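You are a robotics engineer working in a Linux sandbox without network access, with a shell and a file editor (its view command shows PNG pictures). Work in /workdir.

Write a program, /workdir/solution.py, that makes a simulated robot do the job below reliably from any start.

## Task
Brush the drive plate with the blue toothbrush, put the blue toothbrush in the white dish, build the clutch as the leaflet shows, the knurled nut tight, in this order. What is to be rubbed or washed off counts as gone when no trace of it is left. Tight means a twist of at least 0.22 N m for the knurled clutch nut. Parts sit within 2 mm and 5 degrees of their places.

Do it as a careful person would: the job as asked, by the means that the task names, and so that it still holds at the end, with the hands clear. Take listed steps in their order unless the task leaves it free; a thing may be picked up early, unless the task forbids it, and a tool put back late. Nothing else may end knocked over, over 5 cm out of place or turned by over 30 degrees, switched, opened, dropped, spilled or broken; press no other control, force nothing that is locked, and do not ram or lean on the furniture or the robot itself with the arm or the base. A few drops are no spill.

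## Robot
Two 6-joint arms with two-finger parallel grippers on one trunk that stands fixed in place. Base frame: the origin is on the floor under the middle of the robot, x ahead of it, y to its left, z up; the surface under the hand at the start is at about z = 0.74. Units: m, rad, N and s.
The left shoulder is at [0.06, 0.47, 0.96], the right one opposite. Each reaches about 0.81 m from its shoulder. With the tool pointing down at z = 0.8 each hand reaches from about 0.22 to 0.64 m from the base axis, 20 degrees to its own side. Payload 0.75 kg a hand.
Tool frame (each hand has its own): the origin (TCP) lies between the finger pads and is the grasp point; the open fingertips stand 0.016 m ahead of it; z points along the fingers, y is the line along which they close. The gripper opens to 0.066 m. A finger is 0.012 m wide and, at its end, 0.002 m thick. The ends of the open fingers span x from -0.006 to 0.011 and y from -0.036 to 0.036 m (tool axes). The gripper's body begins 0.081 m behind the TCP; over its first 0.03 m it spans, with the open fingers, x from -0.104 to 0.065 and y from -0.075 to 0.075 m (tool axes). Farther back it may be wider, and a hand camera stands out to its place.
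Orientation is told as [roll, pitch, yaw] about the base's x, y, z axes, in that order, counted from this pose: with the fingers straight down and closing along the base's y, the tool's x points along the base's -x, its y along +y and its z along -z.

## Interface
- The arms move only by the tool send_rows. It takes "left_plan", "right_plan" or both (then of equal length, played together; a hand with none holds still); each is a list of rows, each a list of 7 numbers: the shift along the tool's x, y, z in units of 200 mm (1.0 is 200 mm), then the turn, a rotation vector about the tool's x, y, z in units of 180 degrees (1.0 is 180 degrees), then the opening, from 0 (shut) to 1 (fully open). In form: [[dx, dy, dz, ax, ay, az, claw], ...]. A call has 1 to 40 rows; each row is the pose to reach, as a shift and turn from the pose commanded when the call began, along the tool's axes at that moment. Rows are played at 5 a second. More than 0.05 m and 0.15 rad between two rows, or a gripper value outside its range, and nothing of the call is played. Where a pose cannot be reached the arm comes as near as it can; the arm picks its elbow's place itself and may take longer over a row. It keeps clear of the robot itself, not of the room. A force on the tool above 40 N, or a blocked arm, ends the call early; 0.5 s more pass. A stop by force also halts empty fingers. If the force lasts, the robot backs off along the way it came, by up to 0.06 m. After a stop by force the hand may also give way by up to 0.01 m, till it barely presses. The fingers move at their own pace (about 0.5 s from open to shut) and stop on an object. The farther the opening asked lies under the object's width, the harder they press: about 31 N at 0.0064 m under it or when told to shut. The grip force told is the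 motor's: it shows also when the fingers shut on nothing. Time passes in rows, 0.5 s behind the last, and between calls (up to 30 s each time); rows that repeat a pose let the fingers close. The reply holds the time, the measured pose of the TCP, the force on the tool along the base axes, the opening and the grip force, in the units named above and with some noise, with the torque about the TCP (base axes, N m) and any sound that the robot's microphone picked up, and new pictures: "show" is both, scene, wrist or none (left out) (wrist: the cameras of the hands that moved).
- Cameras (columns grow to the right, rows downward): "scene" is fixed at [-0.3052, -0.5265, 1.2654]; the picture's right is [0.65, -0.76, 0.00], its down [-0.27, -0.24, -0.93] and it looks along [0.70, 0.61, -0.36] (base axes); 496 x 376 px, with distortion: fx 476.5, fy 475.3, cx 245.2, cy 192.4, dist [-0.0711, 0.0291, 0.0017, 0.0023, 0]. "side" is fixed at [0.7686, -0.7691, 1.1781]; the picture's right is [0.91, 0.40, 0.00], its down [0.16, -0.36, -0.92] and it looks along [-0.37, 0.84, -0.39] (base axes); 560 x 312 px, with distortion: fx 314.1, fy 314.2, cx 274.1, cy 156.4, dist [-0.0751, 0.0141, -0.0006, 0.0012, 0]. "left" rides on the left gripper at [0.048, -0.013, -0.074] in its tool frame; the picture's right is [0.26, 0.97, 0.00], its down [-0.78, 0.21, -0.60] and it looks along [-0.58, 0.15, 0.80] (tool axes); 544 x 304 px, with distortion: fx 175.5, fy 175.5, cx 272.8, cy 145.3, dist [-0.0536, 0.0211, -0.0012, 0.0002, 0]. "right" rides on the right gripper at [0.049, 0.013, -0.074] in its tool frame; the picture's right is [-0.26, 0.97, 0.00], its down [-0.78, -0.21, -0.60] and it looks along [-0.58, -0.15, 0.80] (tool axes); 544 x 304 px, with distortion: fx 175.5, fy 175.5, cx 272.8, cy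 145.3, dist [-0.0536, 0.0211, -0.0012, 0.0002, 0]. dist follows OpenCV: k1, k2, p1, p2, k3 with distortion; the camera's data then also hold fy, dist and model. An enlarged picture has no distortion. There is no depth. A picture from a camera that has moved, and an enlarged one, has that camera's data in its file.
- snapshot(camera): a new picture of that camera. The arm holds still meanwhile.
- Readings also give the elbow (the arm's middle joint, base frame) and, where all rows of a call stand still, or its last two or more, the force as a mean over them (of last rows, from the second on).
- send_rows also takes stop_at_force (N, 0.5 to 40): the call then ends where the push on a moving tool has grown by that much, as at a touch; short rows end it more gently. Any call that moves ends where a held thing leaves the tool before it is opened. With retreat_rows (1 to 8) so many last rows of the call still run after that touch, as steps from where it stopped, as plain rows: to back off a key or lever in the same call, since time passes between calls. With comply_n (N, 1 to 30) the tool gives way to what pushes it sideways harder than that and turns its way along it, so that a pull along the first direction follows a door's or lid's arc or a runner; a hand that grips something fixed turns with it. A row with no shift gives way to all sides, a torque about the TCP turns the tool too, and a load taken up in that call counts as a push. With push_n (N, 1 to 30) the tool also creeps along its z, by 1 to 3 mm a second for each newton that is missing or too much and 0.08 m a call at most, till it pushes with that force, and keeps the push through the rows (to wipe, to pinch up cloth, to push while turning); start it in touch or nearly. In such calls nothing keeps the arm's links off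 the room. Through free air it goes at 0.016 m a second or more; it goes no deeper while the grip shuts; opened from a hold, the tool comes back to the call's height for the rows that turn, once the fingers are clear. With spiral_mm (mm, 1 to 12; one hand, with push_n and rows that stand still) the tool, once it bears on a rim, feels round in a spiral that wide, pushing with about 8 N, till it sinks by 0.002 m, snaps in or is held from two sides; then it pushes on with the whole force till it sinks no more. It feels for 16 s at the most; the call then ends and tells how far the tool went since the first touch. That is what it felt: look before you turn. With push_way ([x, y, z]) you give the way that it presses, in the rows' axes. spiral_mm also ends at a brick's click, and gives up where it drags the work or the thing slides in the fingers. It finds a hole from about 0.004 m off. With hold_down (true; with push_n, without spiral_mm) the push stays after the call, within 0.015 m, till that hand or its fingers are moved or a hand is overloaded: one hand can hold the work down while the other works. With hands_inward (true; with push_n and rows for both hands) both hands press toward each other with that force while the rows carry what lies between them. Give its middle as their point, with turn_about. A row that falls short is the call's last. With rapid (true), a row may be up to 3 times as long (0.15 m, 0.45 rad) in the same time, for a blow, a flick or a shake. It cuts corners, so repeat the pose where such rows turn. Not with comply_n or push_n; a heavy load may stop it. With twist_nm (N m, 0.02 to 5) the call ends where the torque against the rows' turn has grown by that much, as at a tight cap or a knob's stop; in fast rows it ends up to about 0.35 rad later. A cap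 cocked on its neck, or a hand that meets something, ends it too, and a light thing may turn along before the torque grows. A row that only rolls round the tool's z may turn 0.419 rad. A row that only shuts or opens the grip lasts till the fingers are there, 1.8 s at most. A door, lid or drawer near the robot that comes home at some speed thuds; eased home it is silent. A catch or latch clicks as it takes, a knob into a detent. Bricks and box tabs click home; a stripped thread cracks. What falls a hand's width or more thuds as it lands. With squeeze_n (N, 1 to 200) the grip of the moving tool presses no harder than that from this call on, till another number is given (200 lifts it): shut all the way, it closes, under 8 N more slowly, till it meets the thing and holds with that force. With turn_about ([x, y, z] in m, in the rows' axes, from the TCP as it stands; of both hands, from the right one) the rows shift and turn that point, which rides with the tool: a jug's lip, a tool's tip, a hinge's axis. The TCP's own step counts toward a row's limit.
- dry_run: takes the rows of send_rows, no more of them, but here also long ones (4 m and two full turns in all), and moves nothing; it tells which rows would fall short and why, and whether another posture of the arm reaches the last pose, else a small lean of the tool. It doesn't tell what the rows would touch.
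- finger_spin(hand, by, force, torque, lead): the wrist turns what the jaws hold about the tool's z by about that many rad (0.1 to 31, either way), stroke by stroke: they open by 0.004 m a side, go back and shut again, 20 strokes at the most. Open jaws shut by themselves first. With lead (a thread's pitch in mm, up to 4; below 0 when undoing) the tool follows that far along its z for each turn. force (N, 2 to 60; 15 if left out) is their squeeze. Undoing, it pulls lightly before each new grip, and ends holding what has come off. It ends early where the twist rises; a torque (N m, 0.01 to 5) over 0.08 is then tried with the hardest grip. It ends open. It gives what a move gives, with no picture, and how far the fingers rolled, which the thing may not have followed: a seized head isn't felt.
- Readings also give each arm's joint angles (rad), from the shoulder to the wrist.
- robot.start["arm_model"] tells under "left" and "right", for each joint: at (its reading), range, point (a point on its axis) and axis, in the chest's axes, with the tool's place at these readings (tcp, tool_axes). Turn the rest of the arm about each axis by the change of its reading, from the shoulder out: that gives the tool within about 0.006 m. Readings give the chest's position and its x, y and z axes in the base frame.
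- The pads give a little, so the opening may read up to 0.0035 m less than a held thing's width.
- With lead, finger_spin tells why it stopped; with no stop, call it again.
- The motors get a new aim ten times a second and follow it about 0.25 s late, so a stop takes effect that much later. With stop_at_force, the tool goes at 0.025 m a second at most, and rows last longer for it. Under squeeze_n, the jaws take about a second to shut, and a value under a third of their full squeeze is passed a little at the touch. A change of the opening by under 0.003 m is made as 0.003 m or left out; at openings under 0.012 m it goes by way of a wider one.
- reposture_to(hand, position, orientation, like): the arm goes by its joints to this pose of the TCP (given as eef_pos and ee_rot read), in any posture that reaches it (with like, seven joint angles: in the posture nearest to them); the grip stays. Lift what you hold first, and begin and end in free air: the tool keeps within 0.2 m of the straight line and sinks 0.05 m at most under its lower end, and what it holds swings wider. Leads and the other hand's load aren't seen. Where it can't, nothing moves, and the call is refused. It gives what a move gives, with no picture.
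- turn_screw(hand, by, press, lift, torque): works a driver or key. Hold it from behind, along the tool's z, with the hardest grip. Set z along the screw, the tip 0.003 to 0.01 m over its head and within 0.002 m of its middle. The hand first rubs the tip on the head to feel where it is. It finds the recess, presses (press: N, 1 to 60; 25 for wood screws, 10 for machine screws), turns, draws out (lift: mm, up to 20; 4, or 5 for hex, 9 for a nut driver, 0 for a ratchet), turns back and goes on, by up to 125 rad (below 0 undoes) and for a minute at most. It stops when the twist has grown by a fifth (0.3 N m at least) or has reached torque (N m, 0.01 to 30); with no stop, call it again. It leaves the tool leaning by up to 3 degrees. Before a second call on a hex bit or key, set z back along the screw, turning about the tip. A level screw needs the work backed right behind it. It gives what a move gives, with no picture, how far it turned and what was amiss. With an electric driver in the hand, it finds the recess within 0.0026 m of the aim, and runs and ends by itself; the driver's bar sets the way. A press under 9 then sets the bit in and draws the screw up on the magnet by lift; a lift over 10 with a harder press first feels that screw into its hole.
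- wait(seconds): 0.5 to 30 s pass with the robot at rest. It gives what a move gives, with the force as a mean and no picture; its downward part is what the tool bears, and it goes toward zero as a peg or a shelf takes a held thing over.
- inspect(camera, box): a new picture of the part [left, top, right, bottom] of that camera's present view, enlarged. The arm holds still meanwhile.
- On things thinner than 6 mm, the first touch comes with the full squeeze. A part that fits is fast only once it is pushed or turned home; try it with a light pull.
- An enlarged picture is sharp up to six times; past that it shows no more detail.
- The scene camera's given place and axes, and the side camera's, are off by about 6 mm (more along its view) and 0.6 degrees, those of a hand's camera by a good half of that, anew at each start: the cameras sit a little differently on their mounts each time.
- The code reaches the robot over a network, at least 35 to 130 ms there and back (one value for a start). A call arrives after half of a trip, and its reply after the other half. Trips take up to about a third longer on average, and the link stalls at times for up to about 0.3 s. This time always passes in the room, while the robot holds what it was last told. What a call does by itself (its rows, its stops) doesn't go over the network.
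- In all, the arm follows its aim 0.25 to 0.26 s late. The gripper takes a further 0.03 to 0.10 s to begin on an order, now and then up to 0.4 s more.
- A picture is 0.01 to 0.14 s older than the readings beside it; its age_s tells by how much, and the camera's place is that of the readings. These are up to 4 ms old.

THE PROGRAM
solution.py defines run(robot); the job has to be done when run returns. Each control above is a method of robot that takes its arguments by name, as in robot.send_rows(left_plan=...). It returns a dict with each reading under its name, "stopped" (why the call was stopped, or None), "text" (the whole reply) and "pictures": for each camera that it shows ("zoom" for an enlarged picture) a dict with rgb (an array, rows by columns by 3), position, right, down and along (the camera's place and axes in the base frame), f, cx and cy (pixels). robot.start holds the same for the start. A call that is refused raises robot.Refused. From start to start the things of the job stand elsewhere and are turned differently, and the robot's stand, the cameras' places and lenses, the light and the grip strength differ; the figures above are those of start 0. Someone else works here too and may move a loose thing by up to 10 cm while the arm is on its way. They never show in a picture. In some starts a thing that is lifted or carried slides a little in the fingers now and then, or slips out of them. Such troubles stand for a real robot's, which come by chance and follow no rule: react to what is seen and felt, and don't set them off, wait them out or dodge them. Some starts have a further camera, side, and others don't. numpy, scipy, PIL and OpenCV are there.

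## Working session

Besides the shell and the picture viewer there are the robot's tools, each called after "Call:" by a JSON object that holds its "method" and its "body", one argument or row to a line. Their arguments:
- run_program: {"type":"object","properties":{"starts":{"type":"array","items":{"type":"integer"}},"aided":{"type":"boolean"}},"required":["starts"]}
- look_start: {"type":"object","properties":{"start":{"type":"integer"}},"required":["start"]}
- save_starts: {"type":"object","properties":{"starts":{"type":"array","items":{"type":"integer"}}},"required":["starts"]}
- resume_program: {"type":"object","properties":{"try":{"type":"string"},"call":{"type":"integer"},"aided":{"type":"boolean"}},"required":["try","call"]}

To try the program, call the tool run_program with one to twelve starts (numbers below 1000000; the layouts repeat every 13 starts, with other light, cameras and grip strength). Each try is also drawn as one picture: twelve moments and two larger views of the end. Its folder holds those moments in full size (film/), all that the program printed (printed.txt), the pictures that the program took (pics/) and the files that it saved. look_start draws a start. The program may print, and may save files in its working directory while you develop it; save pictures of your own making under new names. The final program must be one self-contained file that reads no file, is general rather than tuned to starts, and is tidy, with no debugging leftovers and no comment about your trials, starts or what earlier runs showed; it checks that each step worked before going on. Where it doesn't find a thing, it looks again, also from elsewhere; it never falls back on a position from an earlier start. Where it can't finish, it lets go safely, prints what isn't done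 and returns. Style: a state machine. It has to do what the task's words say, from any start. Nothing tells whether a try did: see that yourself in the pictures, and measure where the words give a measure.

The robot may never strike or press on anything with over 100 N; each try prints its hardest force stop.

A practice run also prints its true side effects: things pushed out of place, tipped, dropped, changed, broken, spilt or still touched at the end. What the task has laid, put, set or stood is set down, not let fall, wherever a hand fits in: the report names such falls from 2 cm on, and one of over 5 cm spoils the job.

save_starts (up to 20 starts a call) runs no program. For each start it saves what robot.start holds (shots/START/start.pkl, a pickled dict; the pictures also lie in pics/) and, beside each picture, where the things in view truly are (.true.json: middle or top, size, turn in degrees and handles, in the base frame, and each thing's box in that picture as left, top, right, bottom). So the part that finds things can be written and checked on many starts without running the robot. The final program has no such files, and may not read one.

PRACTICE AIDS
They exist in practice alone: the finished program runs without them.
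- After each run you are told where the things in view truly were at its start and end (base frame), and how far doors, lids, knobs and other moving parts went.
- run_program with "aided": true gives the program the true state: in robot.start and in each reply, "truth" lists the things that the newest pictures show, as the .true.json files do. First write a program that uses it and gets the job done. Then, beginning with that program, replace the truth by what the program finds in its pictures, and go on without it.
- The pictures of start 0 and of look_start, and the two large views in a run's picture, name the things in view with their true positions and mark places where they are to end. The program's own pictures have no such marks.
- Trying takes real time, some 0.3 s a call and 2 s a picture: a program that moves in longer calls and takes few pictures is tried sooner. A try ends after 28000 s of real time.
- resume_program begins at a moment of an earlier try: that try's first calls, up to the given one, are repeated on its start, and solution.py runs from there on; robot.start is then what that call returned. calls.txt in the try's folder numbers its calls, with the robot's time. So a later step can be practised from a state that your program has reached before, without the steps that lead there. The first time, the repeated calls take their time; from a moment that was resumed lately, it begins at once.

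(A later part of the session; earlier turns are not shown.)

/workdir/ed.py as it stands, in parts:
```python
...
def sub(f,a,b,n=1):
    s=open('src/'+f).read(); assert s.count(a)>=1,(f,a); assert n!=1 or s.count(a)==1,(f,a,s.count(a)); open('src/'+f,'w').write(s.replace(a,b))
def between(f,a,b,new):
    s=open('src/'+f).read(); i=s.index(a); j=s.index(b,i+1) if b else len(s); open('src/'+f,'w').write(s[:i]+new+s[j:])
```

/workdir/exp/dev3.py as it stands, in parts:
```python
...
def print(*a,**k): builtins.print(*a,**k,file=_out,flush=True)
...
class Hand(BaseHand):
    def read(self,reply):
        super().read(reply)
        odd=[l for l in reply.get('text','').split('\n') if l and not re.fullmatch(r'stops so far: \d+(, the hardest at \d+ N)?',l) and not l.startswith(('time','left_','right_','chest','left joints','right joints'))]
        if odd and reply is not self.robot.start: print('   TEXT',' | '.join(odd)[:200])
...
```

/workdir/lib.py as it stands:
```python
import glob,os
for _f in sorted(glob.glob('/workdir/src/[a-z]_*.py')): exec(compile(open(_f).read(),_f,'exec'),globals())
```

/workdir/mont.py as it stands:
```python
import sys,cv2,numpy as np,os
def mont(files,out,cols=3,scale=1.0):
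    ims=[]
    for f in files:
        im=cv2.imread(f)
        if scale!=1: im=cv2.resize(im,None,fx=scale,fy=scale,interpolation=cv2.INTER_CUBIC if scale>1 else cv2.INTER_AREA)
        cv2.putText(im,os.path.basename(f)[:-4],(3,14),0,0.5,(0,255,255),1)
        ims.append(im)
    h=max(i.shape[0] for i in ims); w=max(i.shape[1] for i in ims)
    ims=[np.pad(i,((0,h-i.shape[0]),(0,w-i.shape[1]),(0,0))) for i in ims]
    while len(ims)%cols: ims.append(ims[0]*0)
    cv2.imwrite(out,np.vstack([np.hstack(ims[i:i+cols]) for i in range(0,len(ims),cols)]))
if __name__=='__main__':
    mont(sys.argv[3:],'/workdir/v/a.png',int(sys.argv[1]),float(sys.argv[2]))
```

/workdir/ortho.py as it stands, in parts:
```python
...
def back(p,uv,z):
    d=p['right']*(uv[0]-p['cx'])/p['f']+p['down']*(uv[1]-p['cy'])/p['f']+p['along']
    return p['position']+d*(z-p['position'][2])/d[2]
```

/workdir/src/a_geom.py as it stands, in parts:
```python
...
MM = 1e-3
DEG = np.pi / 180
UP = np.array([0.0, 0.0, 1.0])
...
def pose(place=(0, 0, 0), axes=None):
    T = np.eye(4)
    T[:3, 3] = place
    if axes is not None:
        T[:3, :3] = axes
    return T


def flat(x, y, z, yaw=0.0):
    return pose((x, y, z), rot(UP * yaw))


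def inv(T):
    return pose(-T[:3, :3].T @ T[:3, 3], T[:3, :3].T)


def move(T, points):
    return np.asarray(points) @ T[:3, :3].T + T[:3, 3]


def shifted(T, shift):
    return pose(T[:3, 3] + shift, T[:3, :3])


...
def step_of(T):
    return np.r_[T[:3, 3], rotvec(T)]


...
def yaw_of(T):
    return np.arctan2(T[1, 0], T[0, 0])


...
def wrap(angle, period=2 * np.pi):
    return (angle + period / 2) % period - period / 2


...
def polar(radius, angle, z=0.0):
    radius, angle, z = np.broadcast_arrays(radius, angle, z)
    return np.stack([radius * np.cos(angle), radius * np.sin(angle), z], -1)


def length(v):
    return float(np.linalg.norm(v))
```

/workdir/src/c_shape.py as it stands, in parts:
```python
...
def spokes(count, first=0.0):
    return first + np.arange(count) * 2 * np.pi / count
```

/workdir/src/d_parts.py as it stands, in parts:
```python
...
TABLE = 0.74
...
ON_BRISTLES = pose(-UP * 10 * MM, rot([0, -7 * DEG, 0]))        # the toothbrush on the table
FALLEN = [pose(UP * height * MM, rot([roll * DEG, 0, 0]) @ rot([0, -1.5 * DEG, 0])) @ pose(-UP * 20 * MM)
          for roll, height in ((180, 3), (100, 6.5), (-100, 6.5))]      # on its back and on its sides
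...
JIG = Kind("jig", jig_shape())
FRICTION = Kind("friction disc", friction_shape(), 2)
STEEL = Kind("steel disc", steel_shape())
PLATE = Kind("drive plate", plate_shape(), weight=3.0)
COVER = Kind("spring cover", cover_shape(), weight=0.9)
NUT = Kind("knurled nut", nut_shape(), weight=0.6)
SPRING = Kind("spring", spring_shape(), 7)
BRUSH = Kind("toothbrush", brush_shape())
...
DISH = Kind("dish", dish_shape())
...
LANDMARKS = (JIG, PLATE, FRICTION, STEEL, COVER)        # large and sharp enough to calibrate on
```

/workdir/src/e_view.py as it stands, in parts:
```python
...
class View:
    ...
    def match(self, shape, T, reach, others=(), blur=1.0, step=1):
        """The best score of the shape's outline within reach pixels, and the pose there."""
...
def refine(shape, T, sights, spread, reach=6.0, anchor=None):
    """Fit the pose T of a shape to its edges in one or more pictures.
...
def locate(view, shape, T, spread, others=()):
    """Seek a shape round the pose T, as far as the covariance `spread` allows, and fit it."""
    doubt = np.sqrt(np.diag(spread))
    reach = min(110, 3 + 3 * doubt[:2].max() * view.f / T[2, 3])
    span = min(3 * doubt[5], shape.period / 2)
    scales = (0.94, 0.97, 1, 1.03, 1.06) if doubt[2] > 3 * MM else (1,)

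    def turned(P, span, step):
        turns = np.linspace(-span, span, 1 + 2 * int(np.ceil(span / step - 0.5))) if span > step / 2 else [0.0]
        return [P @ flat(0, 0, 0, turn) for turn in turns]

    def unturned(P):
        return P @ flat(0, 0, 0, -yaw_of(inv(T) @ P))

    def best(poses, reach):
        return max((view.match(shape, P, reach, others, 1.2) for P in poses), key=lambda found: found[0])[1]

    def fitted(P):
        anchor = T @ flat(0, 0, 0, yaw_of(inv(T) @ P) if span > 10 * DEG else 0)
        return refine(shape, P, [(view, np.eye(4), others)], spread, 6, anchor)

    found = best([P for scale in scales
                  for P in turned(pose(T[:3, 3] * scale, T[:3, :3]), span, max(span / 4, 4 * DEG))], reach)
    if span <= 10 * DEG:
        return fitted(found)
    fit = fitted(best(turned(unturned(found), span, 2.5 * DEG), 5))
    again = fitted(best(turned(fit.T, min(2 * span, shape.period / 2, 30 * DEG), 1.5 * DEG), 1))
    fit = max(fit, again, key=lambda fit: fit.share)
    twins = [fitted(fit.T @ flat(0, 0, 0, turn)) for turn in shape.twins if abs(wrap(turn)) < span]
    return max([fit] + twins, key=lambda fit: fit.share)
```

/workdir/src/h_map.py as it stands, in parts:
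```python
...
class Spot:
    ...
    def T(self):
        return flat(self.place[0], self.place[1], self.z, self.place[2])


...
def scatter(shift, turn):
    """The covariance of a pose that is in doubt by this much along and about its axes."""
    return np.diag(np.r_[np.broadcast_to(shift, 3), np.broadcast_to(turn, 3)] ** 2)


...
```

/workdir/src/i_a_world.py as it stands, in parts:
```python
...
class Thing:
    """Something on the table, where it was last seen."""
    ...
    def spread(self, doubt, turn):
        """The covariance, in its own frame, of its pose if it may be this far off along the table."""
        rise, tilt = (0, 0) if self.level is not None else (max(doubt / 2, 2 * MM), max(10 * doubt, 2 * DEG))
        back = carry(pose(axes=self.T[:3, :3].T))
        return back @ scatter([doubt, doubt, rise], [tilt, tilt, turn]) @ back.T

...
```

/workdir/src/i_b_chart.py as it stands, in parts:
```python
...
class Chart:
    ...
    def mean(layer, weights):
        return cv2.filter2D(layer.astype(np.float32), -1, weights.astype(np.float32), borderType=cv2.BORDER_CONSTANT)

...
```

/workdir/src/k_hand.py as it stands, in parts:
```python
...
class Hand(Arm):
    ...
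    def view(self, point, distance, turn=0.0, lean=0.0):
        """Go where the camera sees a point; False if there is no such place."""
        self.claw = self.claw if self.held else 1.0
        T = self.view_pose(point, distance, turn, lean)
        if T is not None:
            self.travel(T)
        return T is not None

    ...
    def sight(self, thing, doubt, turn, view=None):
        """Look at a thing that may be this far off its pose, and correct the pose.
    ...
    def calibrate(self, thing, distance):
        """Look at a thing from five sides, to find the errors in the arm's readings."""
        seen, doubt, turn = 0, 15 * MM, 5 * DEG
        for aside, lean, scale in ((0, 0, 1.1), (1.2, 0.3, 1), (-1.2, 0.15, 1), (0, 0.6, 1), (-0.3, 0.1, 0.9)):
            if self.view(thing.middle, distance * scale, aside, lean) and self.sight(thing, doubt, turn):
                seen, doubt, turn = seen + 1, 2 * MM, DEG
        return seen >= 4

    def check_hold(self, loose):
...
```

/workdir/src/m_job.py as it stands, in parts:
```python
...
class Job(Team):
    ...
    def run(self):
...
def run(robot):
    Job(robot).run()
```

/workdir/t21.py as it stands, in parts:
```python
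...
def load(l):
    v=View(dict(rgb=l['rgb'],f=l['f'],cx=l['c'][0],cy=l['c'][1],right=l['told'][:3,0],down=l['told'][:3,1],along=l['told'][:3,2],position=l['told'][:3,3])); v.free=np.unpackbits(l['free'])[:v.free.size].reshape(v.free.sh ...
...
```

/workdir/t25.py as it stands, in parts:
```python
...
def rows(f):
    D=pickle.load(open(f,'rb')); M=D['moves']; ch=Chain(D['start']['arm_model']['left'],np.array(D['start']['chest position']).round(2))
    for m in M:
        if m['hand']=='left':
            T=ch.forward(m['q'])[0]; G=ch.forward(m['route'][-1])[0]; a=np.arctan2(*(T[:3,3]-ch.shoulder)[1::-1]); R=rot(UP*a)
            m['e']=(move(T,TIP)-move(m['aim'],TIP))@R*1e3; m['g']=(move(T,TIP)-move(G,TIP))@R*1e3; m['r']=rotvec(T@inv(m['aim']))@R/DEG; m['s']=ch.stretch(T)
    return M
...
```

View /workdir/v/a.png

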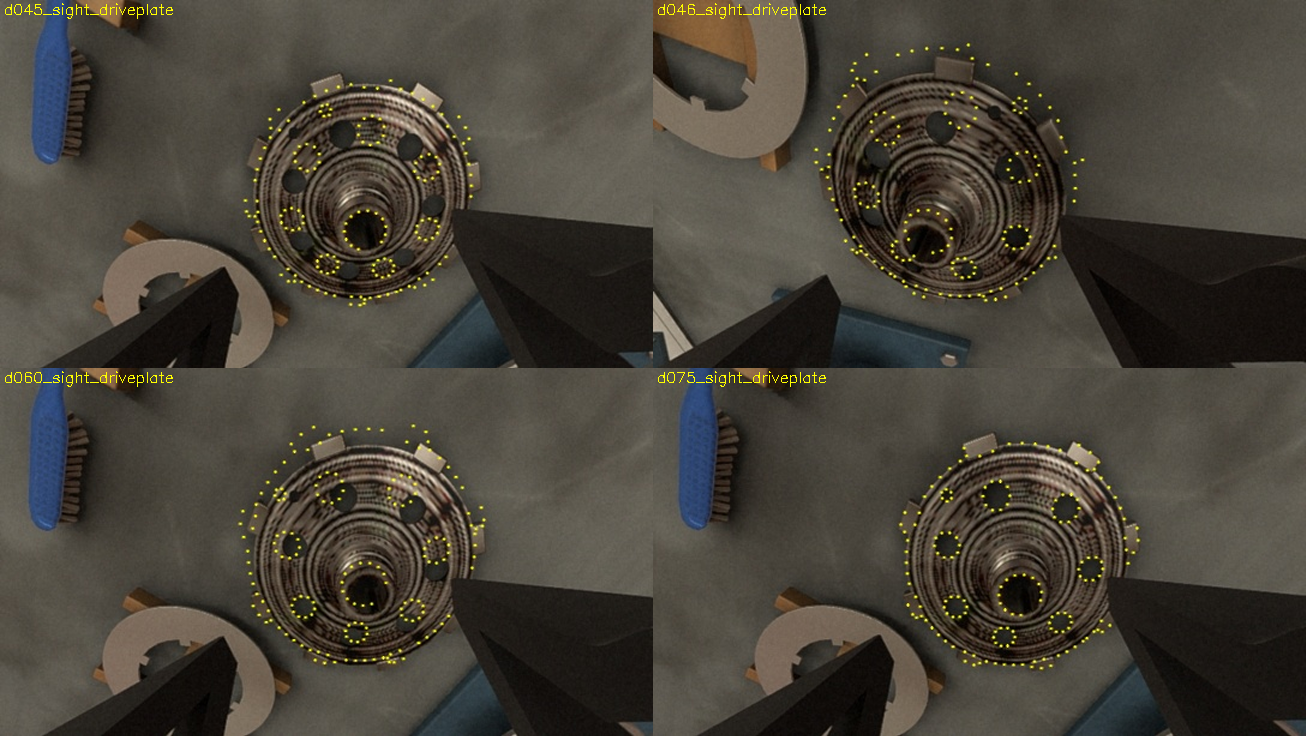

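```bash
cd /workdir && cat > t41.py <<'EOF'
from lib import *
from t21 import load
import pickle
np.set_printoptions(precision=2,suppress=True,linewidth=190)
D=pickle.load(open('runs/041_start87/log.pkl','rb'))['log']
good=D[79]['cam']@D[79]['Ts'][0]
for i in (45,46,60,61,75):
    l=D[i]; v=load(l); back=inv(l['cam']); sh=PLATE.shape
    f=locate(v,sh,back@good,scatter([2*MM,2*MM,.5*MM],[.3*DEG,.3*DEG,1*DEG])); T=back@l['prior']
    print(i,'true share %.2f'%f.share,'score %.3f'%v.match(sh,f.T,1,(),1.2)[0],'f/z %.1f'%(v.f/T[2,3]/1e3),step_of(inv(T)@f.T)*[1e3,1e3,1e3,57,57,57])
    out=[]
    for turn in np.linspace(-15,15,9)*DEG:
        s,P=v.match(sh,T@flat(0,0,0,turn),min(110,3+.045*v.f/T[2,3]),(),1.2); out.append('%.3f/%.0f'%(s,length((inv(f.T)@P)[:3,3])*1e3))
    print('   ',' '.join(out))
EOF
python3 t41.py; grep -n "def plate_shape" -A28 src/d_parts.py
```

```text
45 true share 0.85 score 0.379 f/z 1.6 [17.06 -1.55  0.05  0.08  0.12  1.38]
    0.124/6 0.121/13 0.123/18 0.129/6 0.131/8 0.129/7 0.134/8 0.129/8 0.135/5
46 true share 0.76 score 0.357 f/z 1.8 [17.38 -2.46 -0.01  0.01 -0.03  1.27]
    0.136/13 0.130/12 0.127/12 0.123/16 0.130/16 0.126/12 0.141/12 0.134/16 0.130/16
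60 true share 0.84 score 0.389 f/z 1.6 [16.4  -0.88 -0.08  0.09  0.12  1.66]
    0.125/5 0.122/24 0.125/7 0.132/5 0.136/5 0.131/7 0.135/7 0.133/7 0.131/9
61 true share 0.76 score 0.358 f/z 1.8 [16.58 -1.65 -0.21 -0.01  0.03  1.65]
    0.133/13 0.131/12 0.130/12 0.126/15 0.130/24 0.130/13 0.129/13 0.129/16 0.128/16
75 true share 0.84 score 0.382 f/z 1.6 [16.74 -0.65  0.05  0.11  0.13  1.84]
    0.121/5 0.122/5 0.125/7 0.131/5 0.137/7 0.128/8 0.132/8 0.130/7 0.127/8
66:def plate_shape():
67-    s, tabs = Shape(2 * np.pi), spokes(8, 16.3 * DEG)
68-    s.twins = spokes(len(HOLES))[1:]
69-    s.ring(56.85, 6.15, 128, gaps=(8, tabs[0], 17), plain=1)
70-    s.line((61.2, -5.9, 6.95), (61.2, 5.9, 6.95), 4, (-1, 0, 0), tabs)
71-    s.line((55.2, -5.9, 6.95), (55.2, 5.9, 6.95), 4, turns=tabs, plain=1)
72-    for sign in (1, -1):
73-        s.line((56.2, 6.9 * sign, 6.95), (60.7, 6.9 * sign, 6.95), 3, (0, -sign, 0), tabs)
74-    for hole in HOLES:
75-        s.ring(6.2, 6.15, 20, 0, hole / MM, plain=-1)
76-    s.ring(2.45, 6.15, 12, 0, polar(49.8, 176.3 * DEG), plain=-1)
77-    s.ring(9.8, 34.25, 30, gaps=(1, 0, 7), plain=-1)
78-    s.body(9.8, 14.2, 6.15, 34.25)
79-    s.body(9.8, 56.85, 3, 6.15)
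80-    s.body(9.8, 19, 6.15, 8)
81-    return s
82-
83-
84-def cover_shape():
85-    s = Shape()
86-    s.ring(46.55, 3.0, 128, -1)
87-    s.ring(46.55, 0.85, 128, 1)
88-    s.ring(20.6, 12.8, 64)
89-    s.ring(20.6, 3.0, 64, 1)
90-    s.ring(14.2, 12.8, 48)
91-    s.body(14.2, 46.55, 0.85, 3.0)
92-    s.body(14.2, 20.6, 3.0, 12.8, 3)
93-    return s
94-
```

```bash
cd /workdir && sed -n 1,44p src/i_a_world.py; sed -n 168,204p src/d_parts.py; cat lib.py; cat ed.py
```

```text
# ----------------------------------------------------------------------------- what lies where

class Thing:
    """Something on the table, where it was last seen."""

    def __init__(self, kind, T, level=TABLE):
        self.kind, self.T = kind, T
        self.level = level          # the height that it lies flat on, if that is known
        self.spot = None            # its place in the calibration, for as long as it stays put
        self.rest = None            # what it lies on, if not on the table
        self.known = False          # it has been seen from close by
        self.moves = 0              # how often it has been moved to a handier place
        self.fitted = False

    @property
    def middle(self):
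        return move(self.T, UP * self.kind.height / 2)

    @property
    def points(self):
        return move(self.T, self.kind.points)

    @property
    def lying(self):
        """Whether it has fallen over."""
        return self.T[2, 2] < 0.7

    @property
    def landmark(self):
        return self.kind in LANDMARKS and self.level is not None and not self.fitted

    def sits_in(self, seat):
        off = inv(seat) @ self.T
        return length(off[:2, 3]) < 2 * MM and abs(off[2, 3]) + 0.5 * self.kind.reach * tilt_of(off) < 2.3 * MM

    def spread(self, doubt, turn):
        """The covariance, in its own frame, of its pose if it may be this far off along the table."""
        rise, tilt = (0, 0) if self.level is not None else (max(doubt / 2, 2 * MM), max(10 * doubt, 2 * DEG))
        back = carry(pose(axes=self.T[:3, :3].T))
        return back @ scatter([doubt, doubt, rise], [tilt, tilt, turn]) @ back.T

    def postures(self, bearing, steepest=0.4):


def clutch_shape():
    """The room that the finished clutch takes up on the jig."""
    s = Shape()
    for radius, top in ((61, 60), (47, 81), (21, 91)):
        s.body(0, radius, 45, top)
    return s


class Kind:
    """A sort of thing: its shape, how many the job has, its weight and its extent."""

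    def __init__(self, name, shape, count=1, weight=0.0):
        self.name, self.shape, self.count, self.weight = name, shape, count, weight
        self.points = shape.hull()
        self.radius = np.linalg.norm(self.points[:, :2], axis=1).max()
        self.height = self.points[:, 2].max()
        self.reach = np.hypot(self.radius, self.height)
        self.box = (self.points.max(0) + self.points.min(0)) / 2, np.ptp(self.points, axis=0) / 2


JIG = Kind("jig", jig_shape())
FRICTION = Kind("friction disc", friction_shape(), 2)
STEEL = Kind("steel disc", steel_shape())
PLATE = Kind("drive plate", plate_shape(), weight=3.0)
COVER = Kind("spring cover", cover_shape(), weight=0.9)
NUT = Kind("knurled nut", nut_shape(), weight=0.6)
SPRING = Kind("spring", spring_shape(), 7)
BRUSH = Kind("toothbrush", brush_shape())
BRUSH_REST = Kind("brush rest", brush_rest_shape())
DISC_REST = Kind("disc rest", disc_rest_shape(), 3)
DISH = Kind("dish", dish_shape())
LEAFLET = Kind("leaflet", leaflet_shape())
CLUTCH = Kind("clutch", clutch_shape())
DISCS = (FRICTION, STEEL)
LANDMARKS = (JIG, PLATE, FRICTION, STEEL, COVER)        # large and sharp enough to calibrate on
import glob,os
for _f in sorted(glob.glob('/workdir/src/[a-z]_*.py')): exec(compile(open(_f).read(),_f,'exec'),globals())
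import re
def sub(f,a,b,n=1):
    s=open('src/'+f).read(); assert s.count(a)>=1,(f,a); assert n!=1 or s.count(a)==1,(f,a,s.count(a)); open('src/'+f,'w').write(s.replace(a,b))
def between(f,a,b,new):
    s=open('src/'+f).read(); i=s.index(a); j=s.index(b,i+1) if b else len(s); open('src/'+f,'w').write(s[:i]+new+s[j:])
```

```bash
cd /workdir && cat > t42.py <<'EOF'
from lib import *
from t21 import load
import pickle,glob,sys,time,collections
old=locate
def new(view, shape, T, spread, others=(),PX=2.0):
    doubt = np.sqrt(np.diag(spread))
    reach = min(110, 3 + 3 * doubt[:2].max() * view.f / T[2, 3])
    span = min(3 * doubt[5], shape.period / 2)
    deeper = spread[:3, :3] @ T[2, :3]
    depth = np.sqrt(deeper @ T[2, :3])
    step = PX * T[2, 3] ** 2 / (view.f * np.linalg.norm(shape.rows[:, :2], axis=1).mean())
    count = min(4, int(2 * depth / step))
    starts = [T @ pose(k * step * deeper / depth ** 2) for k in range(-count, count + 1)]
    def turned(P, span, step):
        turns = np.linspace(-span, span, 1 + 2 * int(np.ceil(span / step - 0.5))) if span > step / 2 else [0.0]
        return [P @ flat(0, 0, 0, turn) for turn in turns]
    def unturned(P):
        return P @ flat(0, 0, 0, -yaw_of(inv(T) @ P))
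    def best(poses, reach):
        return max((view.match(shape, P, reach, others, 1.2) for P in poses), key=lambda found: found[0])[1]
    def fitted(P):
        anchor = T @ flat(0, 0, 0, yaw_of(inv(T) @ P) if span > 10 * DEG else 0)
        return refine(shape, P, [(view, np.eye(4), others)], spread, 6, anchor)
    found = best([P for start in starts for P in turned(start, span, max(span / 4, 4 * DEG))], reach)
    if span <= 10 * DEG:
        return fitted(found)
    fit = fitted(best(turned(unturned(found), span, 2.5 * DEG), 5))
    again = fitted(best(turned(fit.T, min(2 * span, shape.period / 2, 30 * DEG), 1.5 * DEG), 1))
    fit = max(fit, again, key=lambda fit: fit.share)
    twins = [fitted(fit.T @ flat(0, 0, 0, turn)) for turn in shape.twins if abs(wrap(turn)) < span]
    return max([fit] + twins, key=lambda fit: fit.share)
KINDS={k.name:k for k in (JIG,FRICTION,STEEL,PLATE,COVER,NUT,SPRING,BRUSH,DISH)}
rng=np.random.default_rng(int(sys.argv[1])); res=collections.defaultdict(list)
for d in sorted(glob.glob('runs/03[56]_*')+glob.glob('runs/04*_*'))[int(sys.argv[1])::2]:
    D=pickle.load(open(d+'/log.pkl','rb'))['log']; seen=collections.Counter()
    for i in rng.permutation(len(D)):
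        l=D[i]; kind=KINDS.get(l['tag'][6:])
        if not l['tag'].startswith('sight') or not kind or l['by'] not in('calibrate','recognise') or l['share']<.65: continue
        seen[kind]+=1
        if seen[kind]>(5 if kind is PLATE else 2): continue
        v=load(l); good=l['cam']@l['Ts'][0]; cal=l['by']=='calibrate'; doubt=(15 if cal else 8)*MM
        loose=not cal and rng.random()<.3
        turn=5*DEG if cal else np.pi if kind in LANDMARKS and rng.random()<.5 else 8*DEG
        P=shifted(good@flat(0,0,0,rng.normal()*turn*.6),polar(doubt*rng.uniform(.7,2),rng.uniform(0,7),loose*rng.normal()*3*MM))
        th=Thing(kind,P,None if loose else TABLE); spread=th.spread(doubt,turn)+scatter(.7*MM,.3*DEG)+scatter(2.5*MM,DEG)*th.landmark; row=[]
        for fn in (old,new):
            t=time.process_time(); f=fn(v,kind.shape,inv(l['cam'])@P,spread); T=l['cam']@f.T
            row+=[length((T-good)[:3,3])<2.5*MM and f.share>l['share']-.12,time.process_time()-t]
        res[kind.name,l['by'],loose].append(row)
for k,r in sorted(res.items()): r=np.array(r); print(k,len(r),'old %d (%.2fs) new %d (%.2fs)'%(r[:,0].sum(),r[:,1].mean(),r[:,2].sum(),r[:,3].mean()))
EOF
(python3 t42.py 0 > /tmp/a0 &  python3 t42.py 1 > /tmp/a1; wait); cat /tmp/a0 /tmp/a1 | sort
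```

```text
('dish', 'recognise', False) 7 old 5 (0.09s) new 4 (0.08s)
('dish', 'recognise', False) 8 old 1 (0.10s) new 2 (0.08s)
('dish', 'recognise', True) 3 old 1 (0.12s) new 1 (0.08s)
('dish', 'recognise', True) 4 old 3 (0.12s) new 3 (0.08s)
('drive plate', 'calibrate', False) 16 old 11 (0.19s) new 16 (0.44s)
('drive plate', 'calibrate', False) 17 old 10 (0.19s) new 17 (0.42s)
('drive plate', 'recognise', False) 17 old 14 (0.33s) new 17 (0.42s)
('drive plate', 'recognise', False) 17 old 16 (0.23s) new 17 (0.30s)
('drive plate', 'recognise', True) 6 old 6 (0.42s) new 6 (0.43s)
('drive plate', 'recognise', True) 7 old 7 (0.36s) new 7 (0.34s)
('friction disc', 'recognise', False) 10 old 10 (0.14s) new 10 (0.18s)
('friction disc', 'recognise', False) 11 old 11 (0.14s) new 11 (0.19s)
('friction disc', 'recognise', True) 3 old 3 (0.21s) new 3 (0.18s)
('friction disc', 'recognise', True) 6 old 6 (0.20s) new 6 (0.19s)
('jig', 'calibrate', False) 16 old 14 (0.22s) new 16 (0.34s)
('jig', 'calibrate', False) 16 old 14 (0.22s) new 16 (0.35s)
('knurled nut', 'recognise', False) 4 old 4 (0.06s) new 4 (0.01s)
('knurled nut', 'recognise', False) 6 old 6 (0.06s) new 6 (0.01s)
('knurled nut', 'recognise', True) 1 old 1 (0.08s) new 1 (0.01s)
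('spring cover', 'recognise', False) 4 old 4 (0.06s) new 4 (0.02s)
('spring cover', 'recognise', False) 4 old 4 (0.07s) new 4 (0.02s)
('spring cover', 'recognise', True) 1 old 1 (0.09s) new 1 (0.03s)
('spring cover', 'recognise', True) 3 old 3 (0.08s) new 3 (0.02s)
('spring', 'recognise', False) 11 old 11 (0.06s) new 11 (0.01s)
('spring', 'recognise', False) 9 old 9 (0.06s) new 9 (0.01s)
('spring', 'recognise', True) 1 old 1 (0.06s) new 1 (0.01s)
('spring', 'recognise', True) 1 old 1 (0.06s) new 1 (0.01s)
('steel disc', 'recognise', False) 6 old 6 (0.19s) new 6 (0.25s)
('steel disc', 'recognise', False) 8 old 8 (0.17s) new 8 (0.26s)
('steel disc', 'recognise', True) 4 old 4 (0.25s) new 4 (0.24s)
('steel disc', 'recognise', True) 6 old 6 (0.25s) new 6 (0.23s)
('toothbrush', 'recognise', False) 7 old 7 (0.11s) new 7 (0.08s)
('toothbrush', 'recognise', False) 8 old 8 (0.11s) new 8 (0.08s)
('toothbrush', 'recognise', True) 4 old 4 (0.15s) new 4 (0.09s)
('toothbrush', 'recognise', True) 5 old 4 (0.15s) new 4 (0.09s)
```

```bash
cd /workdir && cat > e1.py <<'EOF'
from ed import *
sub('e_view.py','''    scales = (0.94, 0.97, 1, 1.03, 1.06) if doubt[2] > 3 * MM else (1,)
''','''    # The outline grows and shrinks with its depth, so it is tried at depths two pixels apart.
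    deeper = spread[:3, :3] @ T[2, :3]
    depth = np.sqrt(deeper @ T[2, :3])
    stride = 2 * T[2, 3] ** 2 / (view.f * np.linalg.norm(shape.rows[:, :2], axis=1).mean())
    count = min(4, int(2 * depth / stride))
    starts = [T @ pose(k * stride * deeper / depth ** 2) for k in range(-count, count + 1)]
''')
sub('e_view.py','''    found = best([P for scale in scales
                  for P in turned(pose(T[:3, 3] * scale, T[:3, :3]), span, max(span / 4, 4 * DEG))], reach)
''','''    found = best([P for start in starts for P in turned(start, span, max(span / 4, 4 * DEG))], reach)
''')
sub('k_hand.py','''        seen, doubt, turn = 0, 15 * MM, 5 * DEG
        for aside, lean, scale in ((0, 0, 1.1), (1.2, 0.3, 1), (-1.2, 0.15, 1), (0, 0.6, 1), (-0.3, 0.1, 0.9)):
            if self.view(thing.middle, distance * scale, aside, lean) and self.sight(thing, doubt, turn):
                seen, doubt, turn = seen + 1, 2 * MM, DEG
        return seen >= 4
''','''        sides = [(1.1, 0, 0), (1, 1.2, 0.3), (1, -1.2, 0.15), (1, 0, 0.6), (0.9, -0.3, 0.1)]
        seen, doubt, turn = set(), 15 * MM, 5 * DEG
        for k, (scale, aside, lean) in enumerate(sides + sides[:2]):
            if (k % 5 not in seen and self.view(thing.middle, distance * scale, aside, lean)
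                    and self.sight(thing, doubt, turn)):
                seen, doubt, turn = seen | {k % 5}, 2 * MM, DEG
        return len(seen) >= 4
''')
EOF
python3 e1.py; grep -n "def dish_shape" -A22 src/d_parts.py; cat t37.py | head -40
```

```text
152:def dish_shape():
153-    s, both = Shape(np.pi), spokes(2)
154-    s.line((-108, 50, 19), (108, 50, 19), 60, turns=both)
155-    s.line((120, -38, 19), (120, 38, 19), 24, turns=both)
156-    s.block((-120, -50, 0), (120, 50, 4))
157-    for sign in (1, -1):
158-        s.block((-120, 47.5 * sign - 2.5, 0), (120, 47.5 * sign + 2.5, 20))
159-        s.block((117.5 * sign - 2.5, -50, 0), (117.5 * sign + 2.5, 50, 20))
160-    return s
161-
162-
163-def leaflet_shape():
164-    """The board, from the middle of its lower edge."""
165-    s = Shape(2 * np.pi)
166-    s.block((0, -215, 0), (15, 215, 300))
167-    return s
168-
169-
170-def clutch_shape():
171-    """The room that the finished clutch takes up on the jig."""
172-    s = Shape()
173-    for radius, top in ((61, 60), (47, 81), (21, 91)):
174-        s.body(0, radius, 45, top)
from t32 import *
from t21 import load
m,w=world(11); b=w.one(BRUSH); T0=b.T
for F in FALLEN:
    b.T=T0@F
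    print(*['%.0f/%.0f/%.0f'%(min(move(T,BODY)[:,2].min() for T in righting_path(g.T))*1e3,min(move(T,finger_points(.022))[:,2].min() for T in righting_path(g.T))*1e3,move(righting_path(g.T)[0]@inv(g.T),BRUSH.points)[:,2].min()*1e3) for g in grips_for(b)])
class H(Hand):
    def __init__(s,l): s.world=World(); s.held=None; s.l=l; s.calibration=s; s.errors=np.zeros(17)
    def doubt(s,*a): return scatter(1*MM,.3*DEG)
    def camera(s,v): return s.l['cam']
    def view(s,*a): return True
    def picture(s,*a): return load(s.l)
    def bearing(s,p): return 0
rng=np.random.default_rng(0)
for run,idx in(('038_start89',(33,63,64,70,95)),('038_start78',(33,36,38,39,42)),('038_start67',(33,41,42,43)),('038_start70',(46,55,56,57,58,63,64)),('036_start89',(33,37,38,39,41))):
    D=pickle.load(open(f'runs/{run}/log.pkl','rb'))['log']
    for i in idx:
        l=D[i]; t=l['truth']; t=t if isinstance(t,list) else t['things']; t=[x for x in t if x['name']=='blue toothbrush'][0]; o=[]; t0=time.time()
        for flip in(0,1):
            th=Thing(BRUSH,flat(*(t['centre'][:2]+rng.normal(0,.004,2)),TABLE,(t['yaw']+rng.normal(0,3)+180*flip)*DEG),None); h=H(l); sh=[]; h.note=lambda *a: sh.append(a[3].share)
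            ok=h.recognise(th); o.append('%d s%.2f roll %4.0f yaw %4.0f d%s'%(ok,sh[-1],np.arctan2(th.T[2,1],th.T[2,2])/DEG,wrap(yaw_of(th.T)-t['yaw']*DEG)/DEG,np.round((move(th.T,UP*.017)-t['centre'])*1e3).astype(int)))
        print(run[4:],i,'tilt',t['tilt'],*o,'%.1fs'%(time.time()-t0),sep=' | ')
```

```bash
cd /workdir && cat > t43.py <<'EOF'
from lib import *
from t21 import load
import pickle,glob
np.set_printoptions(precision=1,suppress=True,linewidth=190)
rng=np.random.default_rng(0)
for d in sorted(glob.glob('runs/04*_*')):
    D=pickle.load(open(d+'/log.pkl','rb'))['log']
    for i,l in enumerate(D):
        if l['tag']!='sight_dish': continue
        v=load(l); good=l['cam']@l['Ts'][0]; o=[]
        for k in range(4):
            P=shifted(good@flat(0,0,0,rng.normal()*5*DEG),polar(8*MM*rng.uniform(.7,2),rng.uniform(0,7)))
            th=Thing(DISH,P); f=locate(v,DISH.shape,inv(l['cam'])@P,th.spread(8*MM,8*DEG)+scatter(.7*MM,.3*DEG)); e=step_of(inv(good)@l['cam']@f.T)
            o.append('%.2f(%3.0f %3.0f %3.0f)'%(f.share,e[0]*1e3,e[1]*1e3,e[5]/DEG))
        print(d[5:],i,'%.2f'%l['share'],*o)
EOF
python3 t43.py; python3 t37.py | tail -n +4 | cut -c1-150
```

```text
040_start81 56 1.00 0.98(  7   0  -0) 0.95( 13   0  -0) 1.00( -8   0  -0) 0.95( 13   0  -0)
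040_start81 59 1.00 1.00( -0  -0  -0) 0.85(-27  -0   0) 1.00( -0  -0  -0) 1.00( -0  -0  -0)
040_start82 56 1.00 1.00(  8   0  -0) 1.00( -3  -5  -0) 1.00(  6   0  -0) 1.00( -5   0  -0)
040_start82 59 1.00 1.00( -0   0  -0) 1.00( -0   0  -0) 1.00( -0   0  -0) 1.00( -0   0  -0)
040_start84 58 1.00 1.00(  8  -4   0) 1.00( 14   0   0) 1.00( -7   0   0) 1.00(  8   0  -0)
040_start84 61 1.00 1.00( -0   0   0) 1.00( -0   0   0) 1.00( -0   0   0) 1.00( -0   0   0)
040_start89 55 1.00 1.00(-11   0  -0) 0.98(  6   0  -0) 0.97(  5   0  -0) 0.59(  9  -2  -2)
040_start89 58 1.00 1.00( -0  -0  -0) 0.92(-14   0  -0) 1.00( -0   0  -0) 1.00( -0   0  -0)
041_start79 56 1.00 1.00( 16   0  -0) 1.00( -2   0  -0) 1.00( -6   0  -0) 1.00( 10   0  -0)
041_start79 59 1.00 1.00( -0  -0  -0) 1.00( -0  -0  -0) 1.00( -0  -0  -0) 1.00( -0  -0  -0)
041_start83 62 0.99 0.99(  0   0  -0) 0.99(  0   0  -0) 0.99(  0   0  -0) 0.99(  0   0  -0)
041_start83 65 1.00 1.00( -4  -0   0) 1.00( -0  -0   0) 1.00( -0  -0   0) 1.00( -0  -0   0)
041_start86 56 0.93 0.93( 15   0  -0) 1.00(  8  -3  -0) 0.95(  8   0  -0) 1.00(  1  -3  -0)
041_start86 59 1.00 1.00( -0   0   0) 1.00( -0  -0   0) 1.00( -0  -0   0) 1.00( -0  -0   0)
041_start87 104 1.00 1.00( -4   0  -0) 1.00(  6   0  -0) 1.00( -7  -3   0) 1.00(  1  -3   0)
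041_start87 107 1.00 1.00( -0   0   0) 1.00( -0   0   0) 1.00( -0   0   0) 1.00( -0   0   0)
start89 | 33 | tilt | 177 | 1 s0.99 roll   -2 yaw    1 d[-6  3  5] | 1 s0.99 roll   -3 yaw    1 d[-6  3  5] | 1.5s
start89 | 63 | tilt | 80 | 0 s0.43 roll    0 yaw   -2 d[ 5  4 10] | 0 s0.45 roll    0 yaw -180 d[-5 -2 10] | 2.9s
start89 | 64 | tilt | 80 | 0 s0.49 roll    0 yaw   -4 d[-9 -1 10] | 1 s0.82 roll  100 yaw   -1 d[-3  7  0] | 3.0s
start89 | 70 | tilt | 80 | 1 s0.85 roll  100 yaw   -2 d[-3  3  0] | 1 s0.85 roll  100 yaw   -2 d[-5  7  0] | 2.8s
start89 | 95 | tilt | 80 | 0 s0.39 roll    0 yaw   -2 d[ 4  0 10] | 0 s0.42 roll    0 yaw -179 d[-4 -2 10] | 1.7s
start78 | 33 | tilt | 177 | 1 s1.00 roll   -2 yaw   -0 d[ 0 -1  6] | 1 s1.00 roll   -2 yaw   -0 d[ 0 -1  6] | 1.5s
start78 | 36 | tilt | 8 | 1 s0.74 roll  180 yaw    0 d[  4   1 -12] | 1 s0.71 roll -180 yaw    0 d[  4   2 -12] | 3.2s
start78 | 38 | tilt | 8 | 1 s0.77 roll  180 yaw    1 d[  6   2 -12] | 1 s0.78 roll -180 yaw    1 d[  5   3 -11] | 3.7s
start78 | 39 | tilt | 8 | 0 s0.63 roll    0 yaw    1 d[ 7  5 -2] | 0 s0.51 roll    0 yaw -178 d[-5  0 -2] | 4.0s
start78 | 42 | tilt | 8 | 1 s0.86 roll  180 yaw    1 d[  7   1 -12] | 1 s0.80 roll  180 yaw    0 d[  5   3 -12] | 3.2s
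start67 | 33 | tilt | 177 | 1 s0.98 roll   -3 yaw    1 d[-5 -2  6] | 1 s0.98 roll   -2 yaw    1 d[-5 -2  6] | 1.6s
start67 | 41 | tilt | 80 | 1 s0.70 roll -100 yaw    1 d[-1 -2  1] | 1 s0.71 roll -100 yaw    1 d[-2 -2  1] | 2.7s
start67 | 42 | tilt | 80 | 1 s0.62 roll -100 yaw    2 d[-10   8   1] | 1 s0.73 roll -100 yaw    1 d[-2 -2  1] | 2.9s
start67 | 43 | tilt | 80 | 1 s0.64 roll -100 yaw    2 d[-2 -2  1] | 0 s0.40 roll    0 yaw  177 d[-3 -2 10] | 3.1s
start70 | 46 | tilt | 80 | 1 s0.76 roll  100 yaw   -2 d[4 6 1] | 0 s0.50 roll    0 yaw -175 d[ 5 -3 10] | 2.8s
start70 | 55 | tilt | 80 | 1 s0.74 roll  100 yaw   -1 d[4 4 1] | 0 s0.50 roll    0 yaw -177 d[-3  1 10] | 2.8s
start70 | 56 | tilt | 80 | 0 s0.53 roll    0 yaw   -4 d[ 1 -2 10] | 1 s0.89 roll  100 yaw   -2 d[  5 -10   0] | 2.1s
start70 | 57 | tilt | 80 | 1 s0.70 roll  100 yaw   -1 d[4 5 1] | 0 s0.46 roll    0 yaw -178 d[-5 -3 10] | 3.0s
start70 | 58 | tilt | 80 | 0 s0.45 roll    0 yaw   -2 d[-9  2 10] | 0 s0.44 roll    0 yaw -179 d[ 0  0 10] | 2.6s
start70 | 63 | tilt | 175 | 1 s0.99 roll    1 yaw   -0 d[2 3 1] | 1 s0.99 roll    1 yaw   -1 d[2 4 1] | 1.6s
start70 | 64 | tilt | 175 | 1 s0.82 roll    4 yaw    0 d[-1  4  3] | 1 s0.82 roll    4 yaw    0 d[-1  4  3] | 4.4s
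start89 | 33 | tilt | 177 | 1 s0.99 roll   -2 yaw    1 d[-6  3  5] | 1 s0.99 roll   -3 yaw    1 d[-6  3  5] | 1.4s
start89 | 37 | tilt | 3 | 1 s0.86 roll -180 yaw    0 d[-3  3 -2] | 1 s0.87 roll -180 yaw   -0 d[-3  3 -2] | 2.3s
start89 | 38 | tilt | 3 | 1 s0.82 roll -180 yaw    1 d[-5  2 -1] | 0 s0.47 roll    0 yaw -179 d[ 2  1 10] | 2.4s
start89 | 39 | tilt | 3 | 1 s0.93 roll -180 yaw   -0 d[-3  3 -2] | 1 s0.88 roll -180 yaw   -1 d[-5  3 -1] | 1.8s
start89 | 41 | tilt | 2 | 1 s0.97 roll -180 yaw   -0 d[-3  3 -2] | 1 s0.97 roll  180 yaw   -1 d[-4  3 -1] | 1.5s
```

```bash
cd /workdir && cp src/e_view.py /tmp/e_new.py && cp bak/src_ctx18a/e_view.py src/e_view.py && python3 t37.py | tail -n +4 | cut -c1-150 > /tmp/old37; cp /tmp/e_new.py src/e_view.py; python3 t37.py | tail -n +4 | cut -c1-150 > /tmp/new37; for f in /tmp/old37 /tmp/new37; do grep -oE '\| [01] s' $f | sort | uniq -c | tr '\n' ' '; echo; done; grep -E 'tilt \| (80|8|3|2) ' /tmp/old37
```

```text
     12 | 0 s      40 | 1 s 
     15 | 0 s      37 | 1 s 
start89 | 63 | tilt | 80 | 0 s0.44 roll    0 yaw   -2 d[ 5  4 10] | 0 s0.43 roll    0 yaw -180 d[-5 -2 10] | 1.7s
start89 | 64 | tilt | 80 | 1 s0.86 roll  100 yaw   -1 d[-8 25  0] | 1 s0.87 roll  100 yaw   -1 d[-10  33   0] | 1.6s
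start89 | 70 | tilt | 80 | 1 s0.84 roll  100 yaw   -2 d[-3  3  0] | 1 s0.84 roll  100 yaw   -2 d[-4  6  0] | 1.6s
start89 | 95 | tilt | 80 | 0 s0.39 roll    0 yaw   -2 d[ 4  0 10] | 0 s0.42 roll    0 yaw -179 d[-4 -2 10] | 1.0s
start78 | 36 | tilt | 8 | 0 s0.89 roll    0 yaw    2 d[-3 -1 -2] | 1 s0.71 roll -180 yaw    0 d[  4   2 -12] | 1.9s
start78 | 38 | tilt | 8 | 1 s0.78 roll -180 yaw    1 d[  6   2 -12] | 1 s0.77 roll -180 yaw    0 d[  5   3 -11] | 2.1s
start78 | 39 | tilt | 8 | 0 s0.64 roll    0 yaw    1 d[ 7  5 -2] | 0 s0.50 roll    0 yaw -178 d[-5  0 -2] | 2.4s
start78 | 42 | tilt | 8 | 1 s0.85 roll  180 yaw    1 d[  7   1 -12] | 1 s0.80 roll  180 yaw    0 d[  5   3 -12] | 1.8s
start67 | 41 | tilt | 80 | 1 s0.74 roll -100 yaw    2 d[-4  2  0] | 1 s0.70 roll -100 yaw    1 d[-2 -2  1] | 1.6s
start67 | 42 | tilt | 80 | 1 s0.67 roll -100 yaw    2 d[-4  2  0] | 1 s0.67 roll -100 yaw    2 d[-2 -1  1] | 1.7s
start67 | 43 | tilt | 80 | 1 s0.74 roll -100 yaw    2 d[-2 -1  1] | 0 s0.57 roll    0 yaw  177 d[-3 -2 10] | 1.7s
start70 | 46 | tilt | 80 | 1 s0.78 roll  100 yaw   -2 d[4 5 0] | 0 s0.42 roll    0 yaw -175 d[ 5 -3 10] | 1.7s
start70 | 55 | tilt | 80 | 1 s0.74 roll  100 yaw   -1 d[4 7 1] | 1 s0.72 roll  100 yaw   -1 d[4 5 1] | 1.6s
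start70 | 56 | tilt | 80 | 1 s0.90 roll  100 yaw   -2 d[  5 -15   1] | 1 s0.91 roll  100 yaw   -2 d[ 5 -8  1] | 0.9s
start70 | 57 | tilt | 80 | 1 s0.65 roll  100 yaw   -1 d[4 4 0] | 1 s0.71 roll  100 yaw   -1 d[4 4 0] | 1.7s
start70 | 58 | tilt | 80 | 0 s0.45 roll    0 yaw   -2 d[-9  2 10] | 0 s0.44 roll    0 yaw -179 d[ 0  0 10] | 1.5s
start89 | 37 | tilt | 3 | 1 s0.86 roll -180 yaw    0 d[-3  3 -2] | 1 s0.65 roll -180 yaw   -1 d[15  0 -2] | 1.6s
start89 | 38 | tilt | 3 | 1 s0.82 roll  180 yaw    1 d[-5  2 -1] | 0 s0.47 roll    0 yaw -179 d[ 2  1 10] | 1.3s
start89 | 39 | tilt | 3 | 1 s0.92 roll -180 yaw   -0 d[-3  3 -2] | 1 s0.88 roll -180 yaw   -1 d[-5  3 -1] | 1.2s
start89 | 41 | tilt | 2 | 1 s0.96 roll -180 yaw   -0 d[-3  3 -2] | 1 s0.97 roll  180 yaw   -1 d[-4  3 -1] | 0.9s
```

```bash
cd /workdir && grep -n "FALLEN =\|ON_BRISTLES =" -A2 src/*.py; cat > e1.py <<'EOF'
from ed import *
between('i_a_world.py','''            ground = flat(*self.T[:2, 3], TABLE, yaw_of(self.T))
            ways''','''        if self.kind is SPRING:''','''            ways = [(T, TABLE) for T in (ON_BRISTLES, *FALLEN)] + [(np.eye(4), None)]
            return [(flat(*self.T[:2, 3], TABLE, yaw) @ T, level) for T, level in ways for yaw in spokes(2, yaw_of(self.T))]
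''')
EOF
python3 e1.py; python3 t37.py | tail -n +4 | cut -c1-150 > /tmp/new37; grep -oE '\| [01] s' /tmp/new37 | sort | uniq -c; grep -E '\| 0 s' /tmp/new37
```

```text
src/d_parts.py:10:ON_BRISTLES = pose(-UP * 10 * MM, rot([0, -7 * DEG, 0]))        # the toothbrush on the table
src/d_parts.py:11:FALLEN = [pose(UP * height * MM, rot([roll * DEG, 0, 0]) @ rot([0, -1.5 * DEG, 0])) @ pose(-UP * 20 * MM)
src/d_parts.py-12-          for roll, height in ((180, 3), (100, 6.5), (-100, 6.5))]      # on its back and on its sides
src/d_parts.py-13-HOLES = polar(38.04, spokes(7, -4.0 * DEG)) * MM        # the spring holes, from the keyway on
      9 | 0 s
     43 | 1 s
start89 | 63 | tilt | 80 | 0 s0.43 roll    0 yaw   -2 d[ 5  4 10] | 1 s0.73 roll  100 yaw   -1 d[-3  6  0] | 3.1s
start89 | 64 | tilt | 80 | 0 s0.49 roll    0 yaw   -4 d[-9 -1 10] | 1 s0.76 roll  100 yaw   -1 d[-2  6  0] | 2.8s
start89 | 95 | tilt | 80 | 0 s0.39 roll    0 yaw   -2 d[ 4  0 10] | 0 s0.42 roll    0 yaw -179 d[-4 -2 10] | 1.7s
start78 | 39 | tilt | 8 | 0 s0.63 roll    0 yaw    1 d[ 7  5 -2] | 0 s0.51 roll    0 yaw -178 d[-5  0 -2] | 4.1s
start70 | 56 | tilt | 80 | 0 s0.53 roll    0 yaw   -4 d[ 1 -2 10] | 1 s0.90 roll  100 yaw   -2 d[  5 -15   1] | 2.4s
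start70 | 58 | tilt | 80 | 0 s0.45 roll    0 yaw   -2 d[-9  2 10] | 1 s0.97 roll  100 yaw   -2 d[5 0 0] | 2.2s
start89 | 38 | tilt | 3 | 1 s0.82 roll -180 yaw    1 d[-5  2 -1] | 0 s0.47 roll    0 yaw -179 d[ 2  1 10] | 2.5s
```

```bash
cd /workdir && cat > e1.py <<'EOF'
from ed import *
sub('i_a_world.py','''            return [(flat(*self.T[:2, 3], TABLE, yaw) @ T, level) for T, level in ways for yaw in spokes(2, yaw_of(self.T))]
''','''            x, y, _ = move(self.T, UP * 20 * MM)
            return [(flat(x, y, TABLE, yaw) @ T, level) for T, level in ways for yaw in spokes(2, yaw_of(self.T))]
''')
EOF
python3 e1.py; grep -h tint runs/04[01]_*/out.txt; python3 - <<'EOF'
import re,glob,subprocess
fs=[]
for d in sorted(glob.glob('/workdir/runs/04[01]_*')):
    L=open(d+'/out.txt').read().split('\n'); i=[k for k,l in enumerate(L) if 'inspect_plate' in l][-1]; n=int(L[i+1].split()[0]); fs+=glob.glob(d+'/d%03d_*'%n)
subprocess.run(['python3','mont.py','3','1.0']+fs)
EOF
```

```text
  tint  12  12 nan nan nan  14  13  12  11 nan  10   9  10  11  12  12
  tint  13 nan nan  12  13  14  13  13  13  12  11  13  13  13  14  14
  tint   1   2   4   4   5   5   5   3   2   1   0 nan nan nan nan nan
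  tint  10   8 nan nan nan   3   3   6   9  11  12  13  13  13 nan  11
  tint nan nan nan   6   4   7  12  13  14  14  13  13 nan  14  12  12
  tint   5   5   4   2 nan   0 nan  -5  -6  -6  -2   1   2   3   4   5
  tint  14  14  15 nan nan  13  12  11  10 nan nan nan   9  11  13  13
  tint  12  13  13  12  11   8   6   4   3   1   1   2   4  11  12  12
  tint  11  10  12  14  14  14  14  15  16 nan nan  14  13  13  12  12
  tint  12  14  15  14  14  14  13 nan nan  16  16 nan nan nan  14  13
  tint nan nan  13  12  11  10 nan   9   7   9  11  11  12  13  11  12
  tint nan  12  12  13 nan  12  12  12  12  12  13  13  13  11 nan nan
  tint   4   5   5   4   3   2   1  -0  -2 nan -13  -9  -5   0   2   3
  tint  11  12  13  13  14  15 nan nan  12  11  10 nan  10 nan   7   9
  tint  13  12  13  12 nan nan nan  14  13  12  12 nan   9   9  11  13
  tint nan   0   5   4   6   4   4   5   5   5   4   3   2   1  -0  -0
  tint  11  11 nan   8   8  10  11  12  12  12  12 nan nan nan  13  12
  tint nan  12  10  11  12  14  13  13  13  13 nan nan  12  13  13  13
  tint   3   2  -0  -1 nan  -6  -6  -6  -3   0   1   4   4   6   5   5
  tint nan  18  17  16 nan  14 nan  12  12  14  14  15  14  13  10 nan
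  tint  10  12 nan nan nan  15  14  14  17  16  14  15  15  15 nan nan
  tint   8   8   7   6   5   3   2   1  -1  -3  -2   1   2   4   6   7
```

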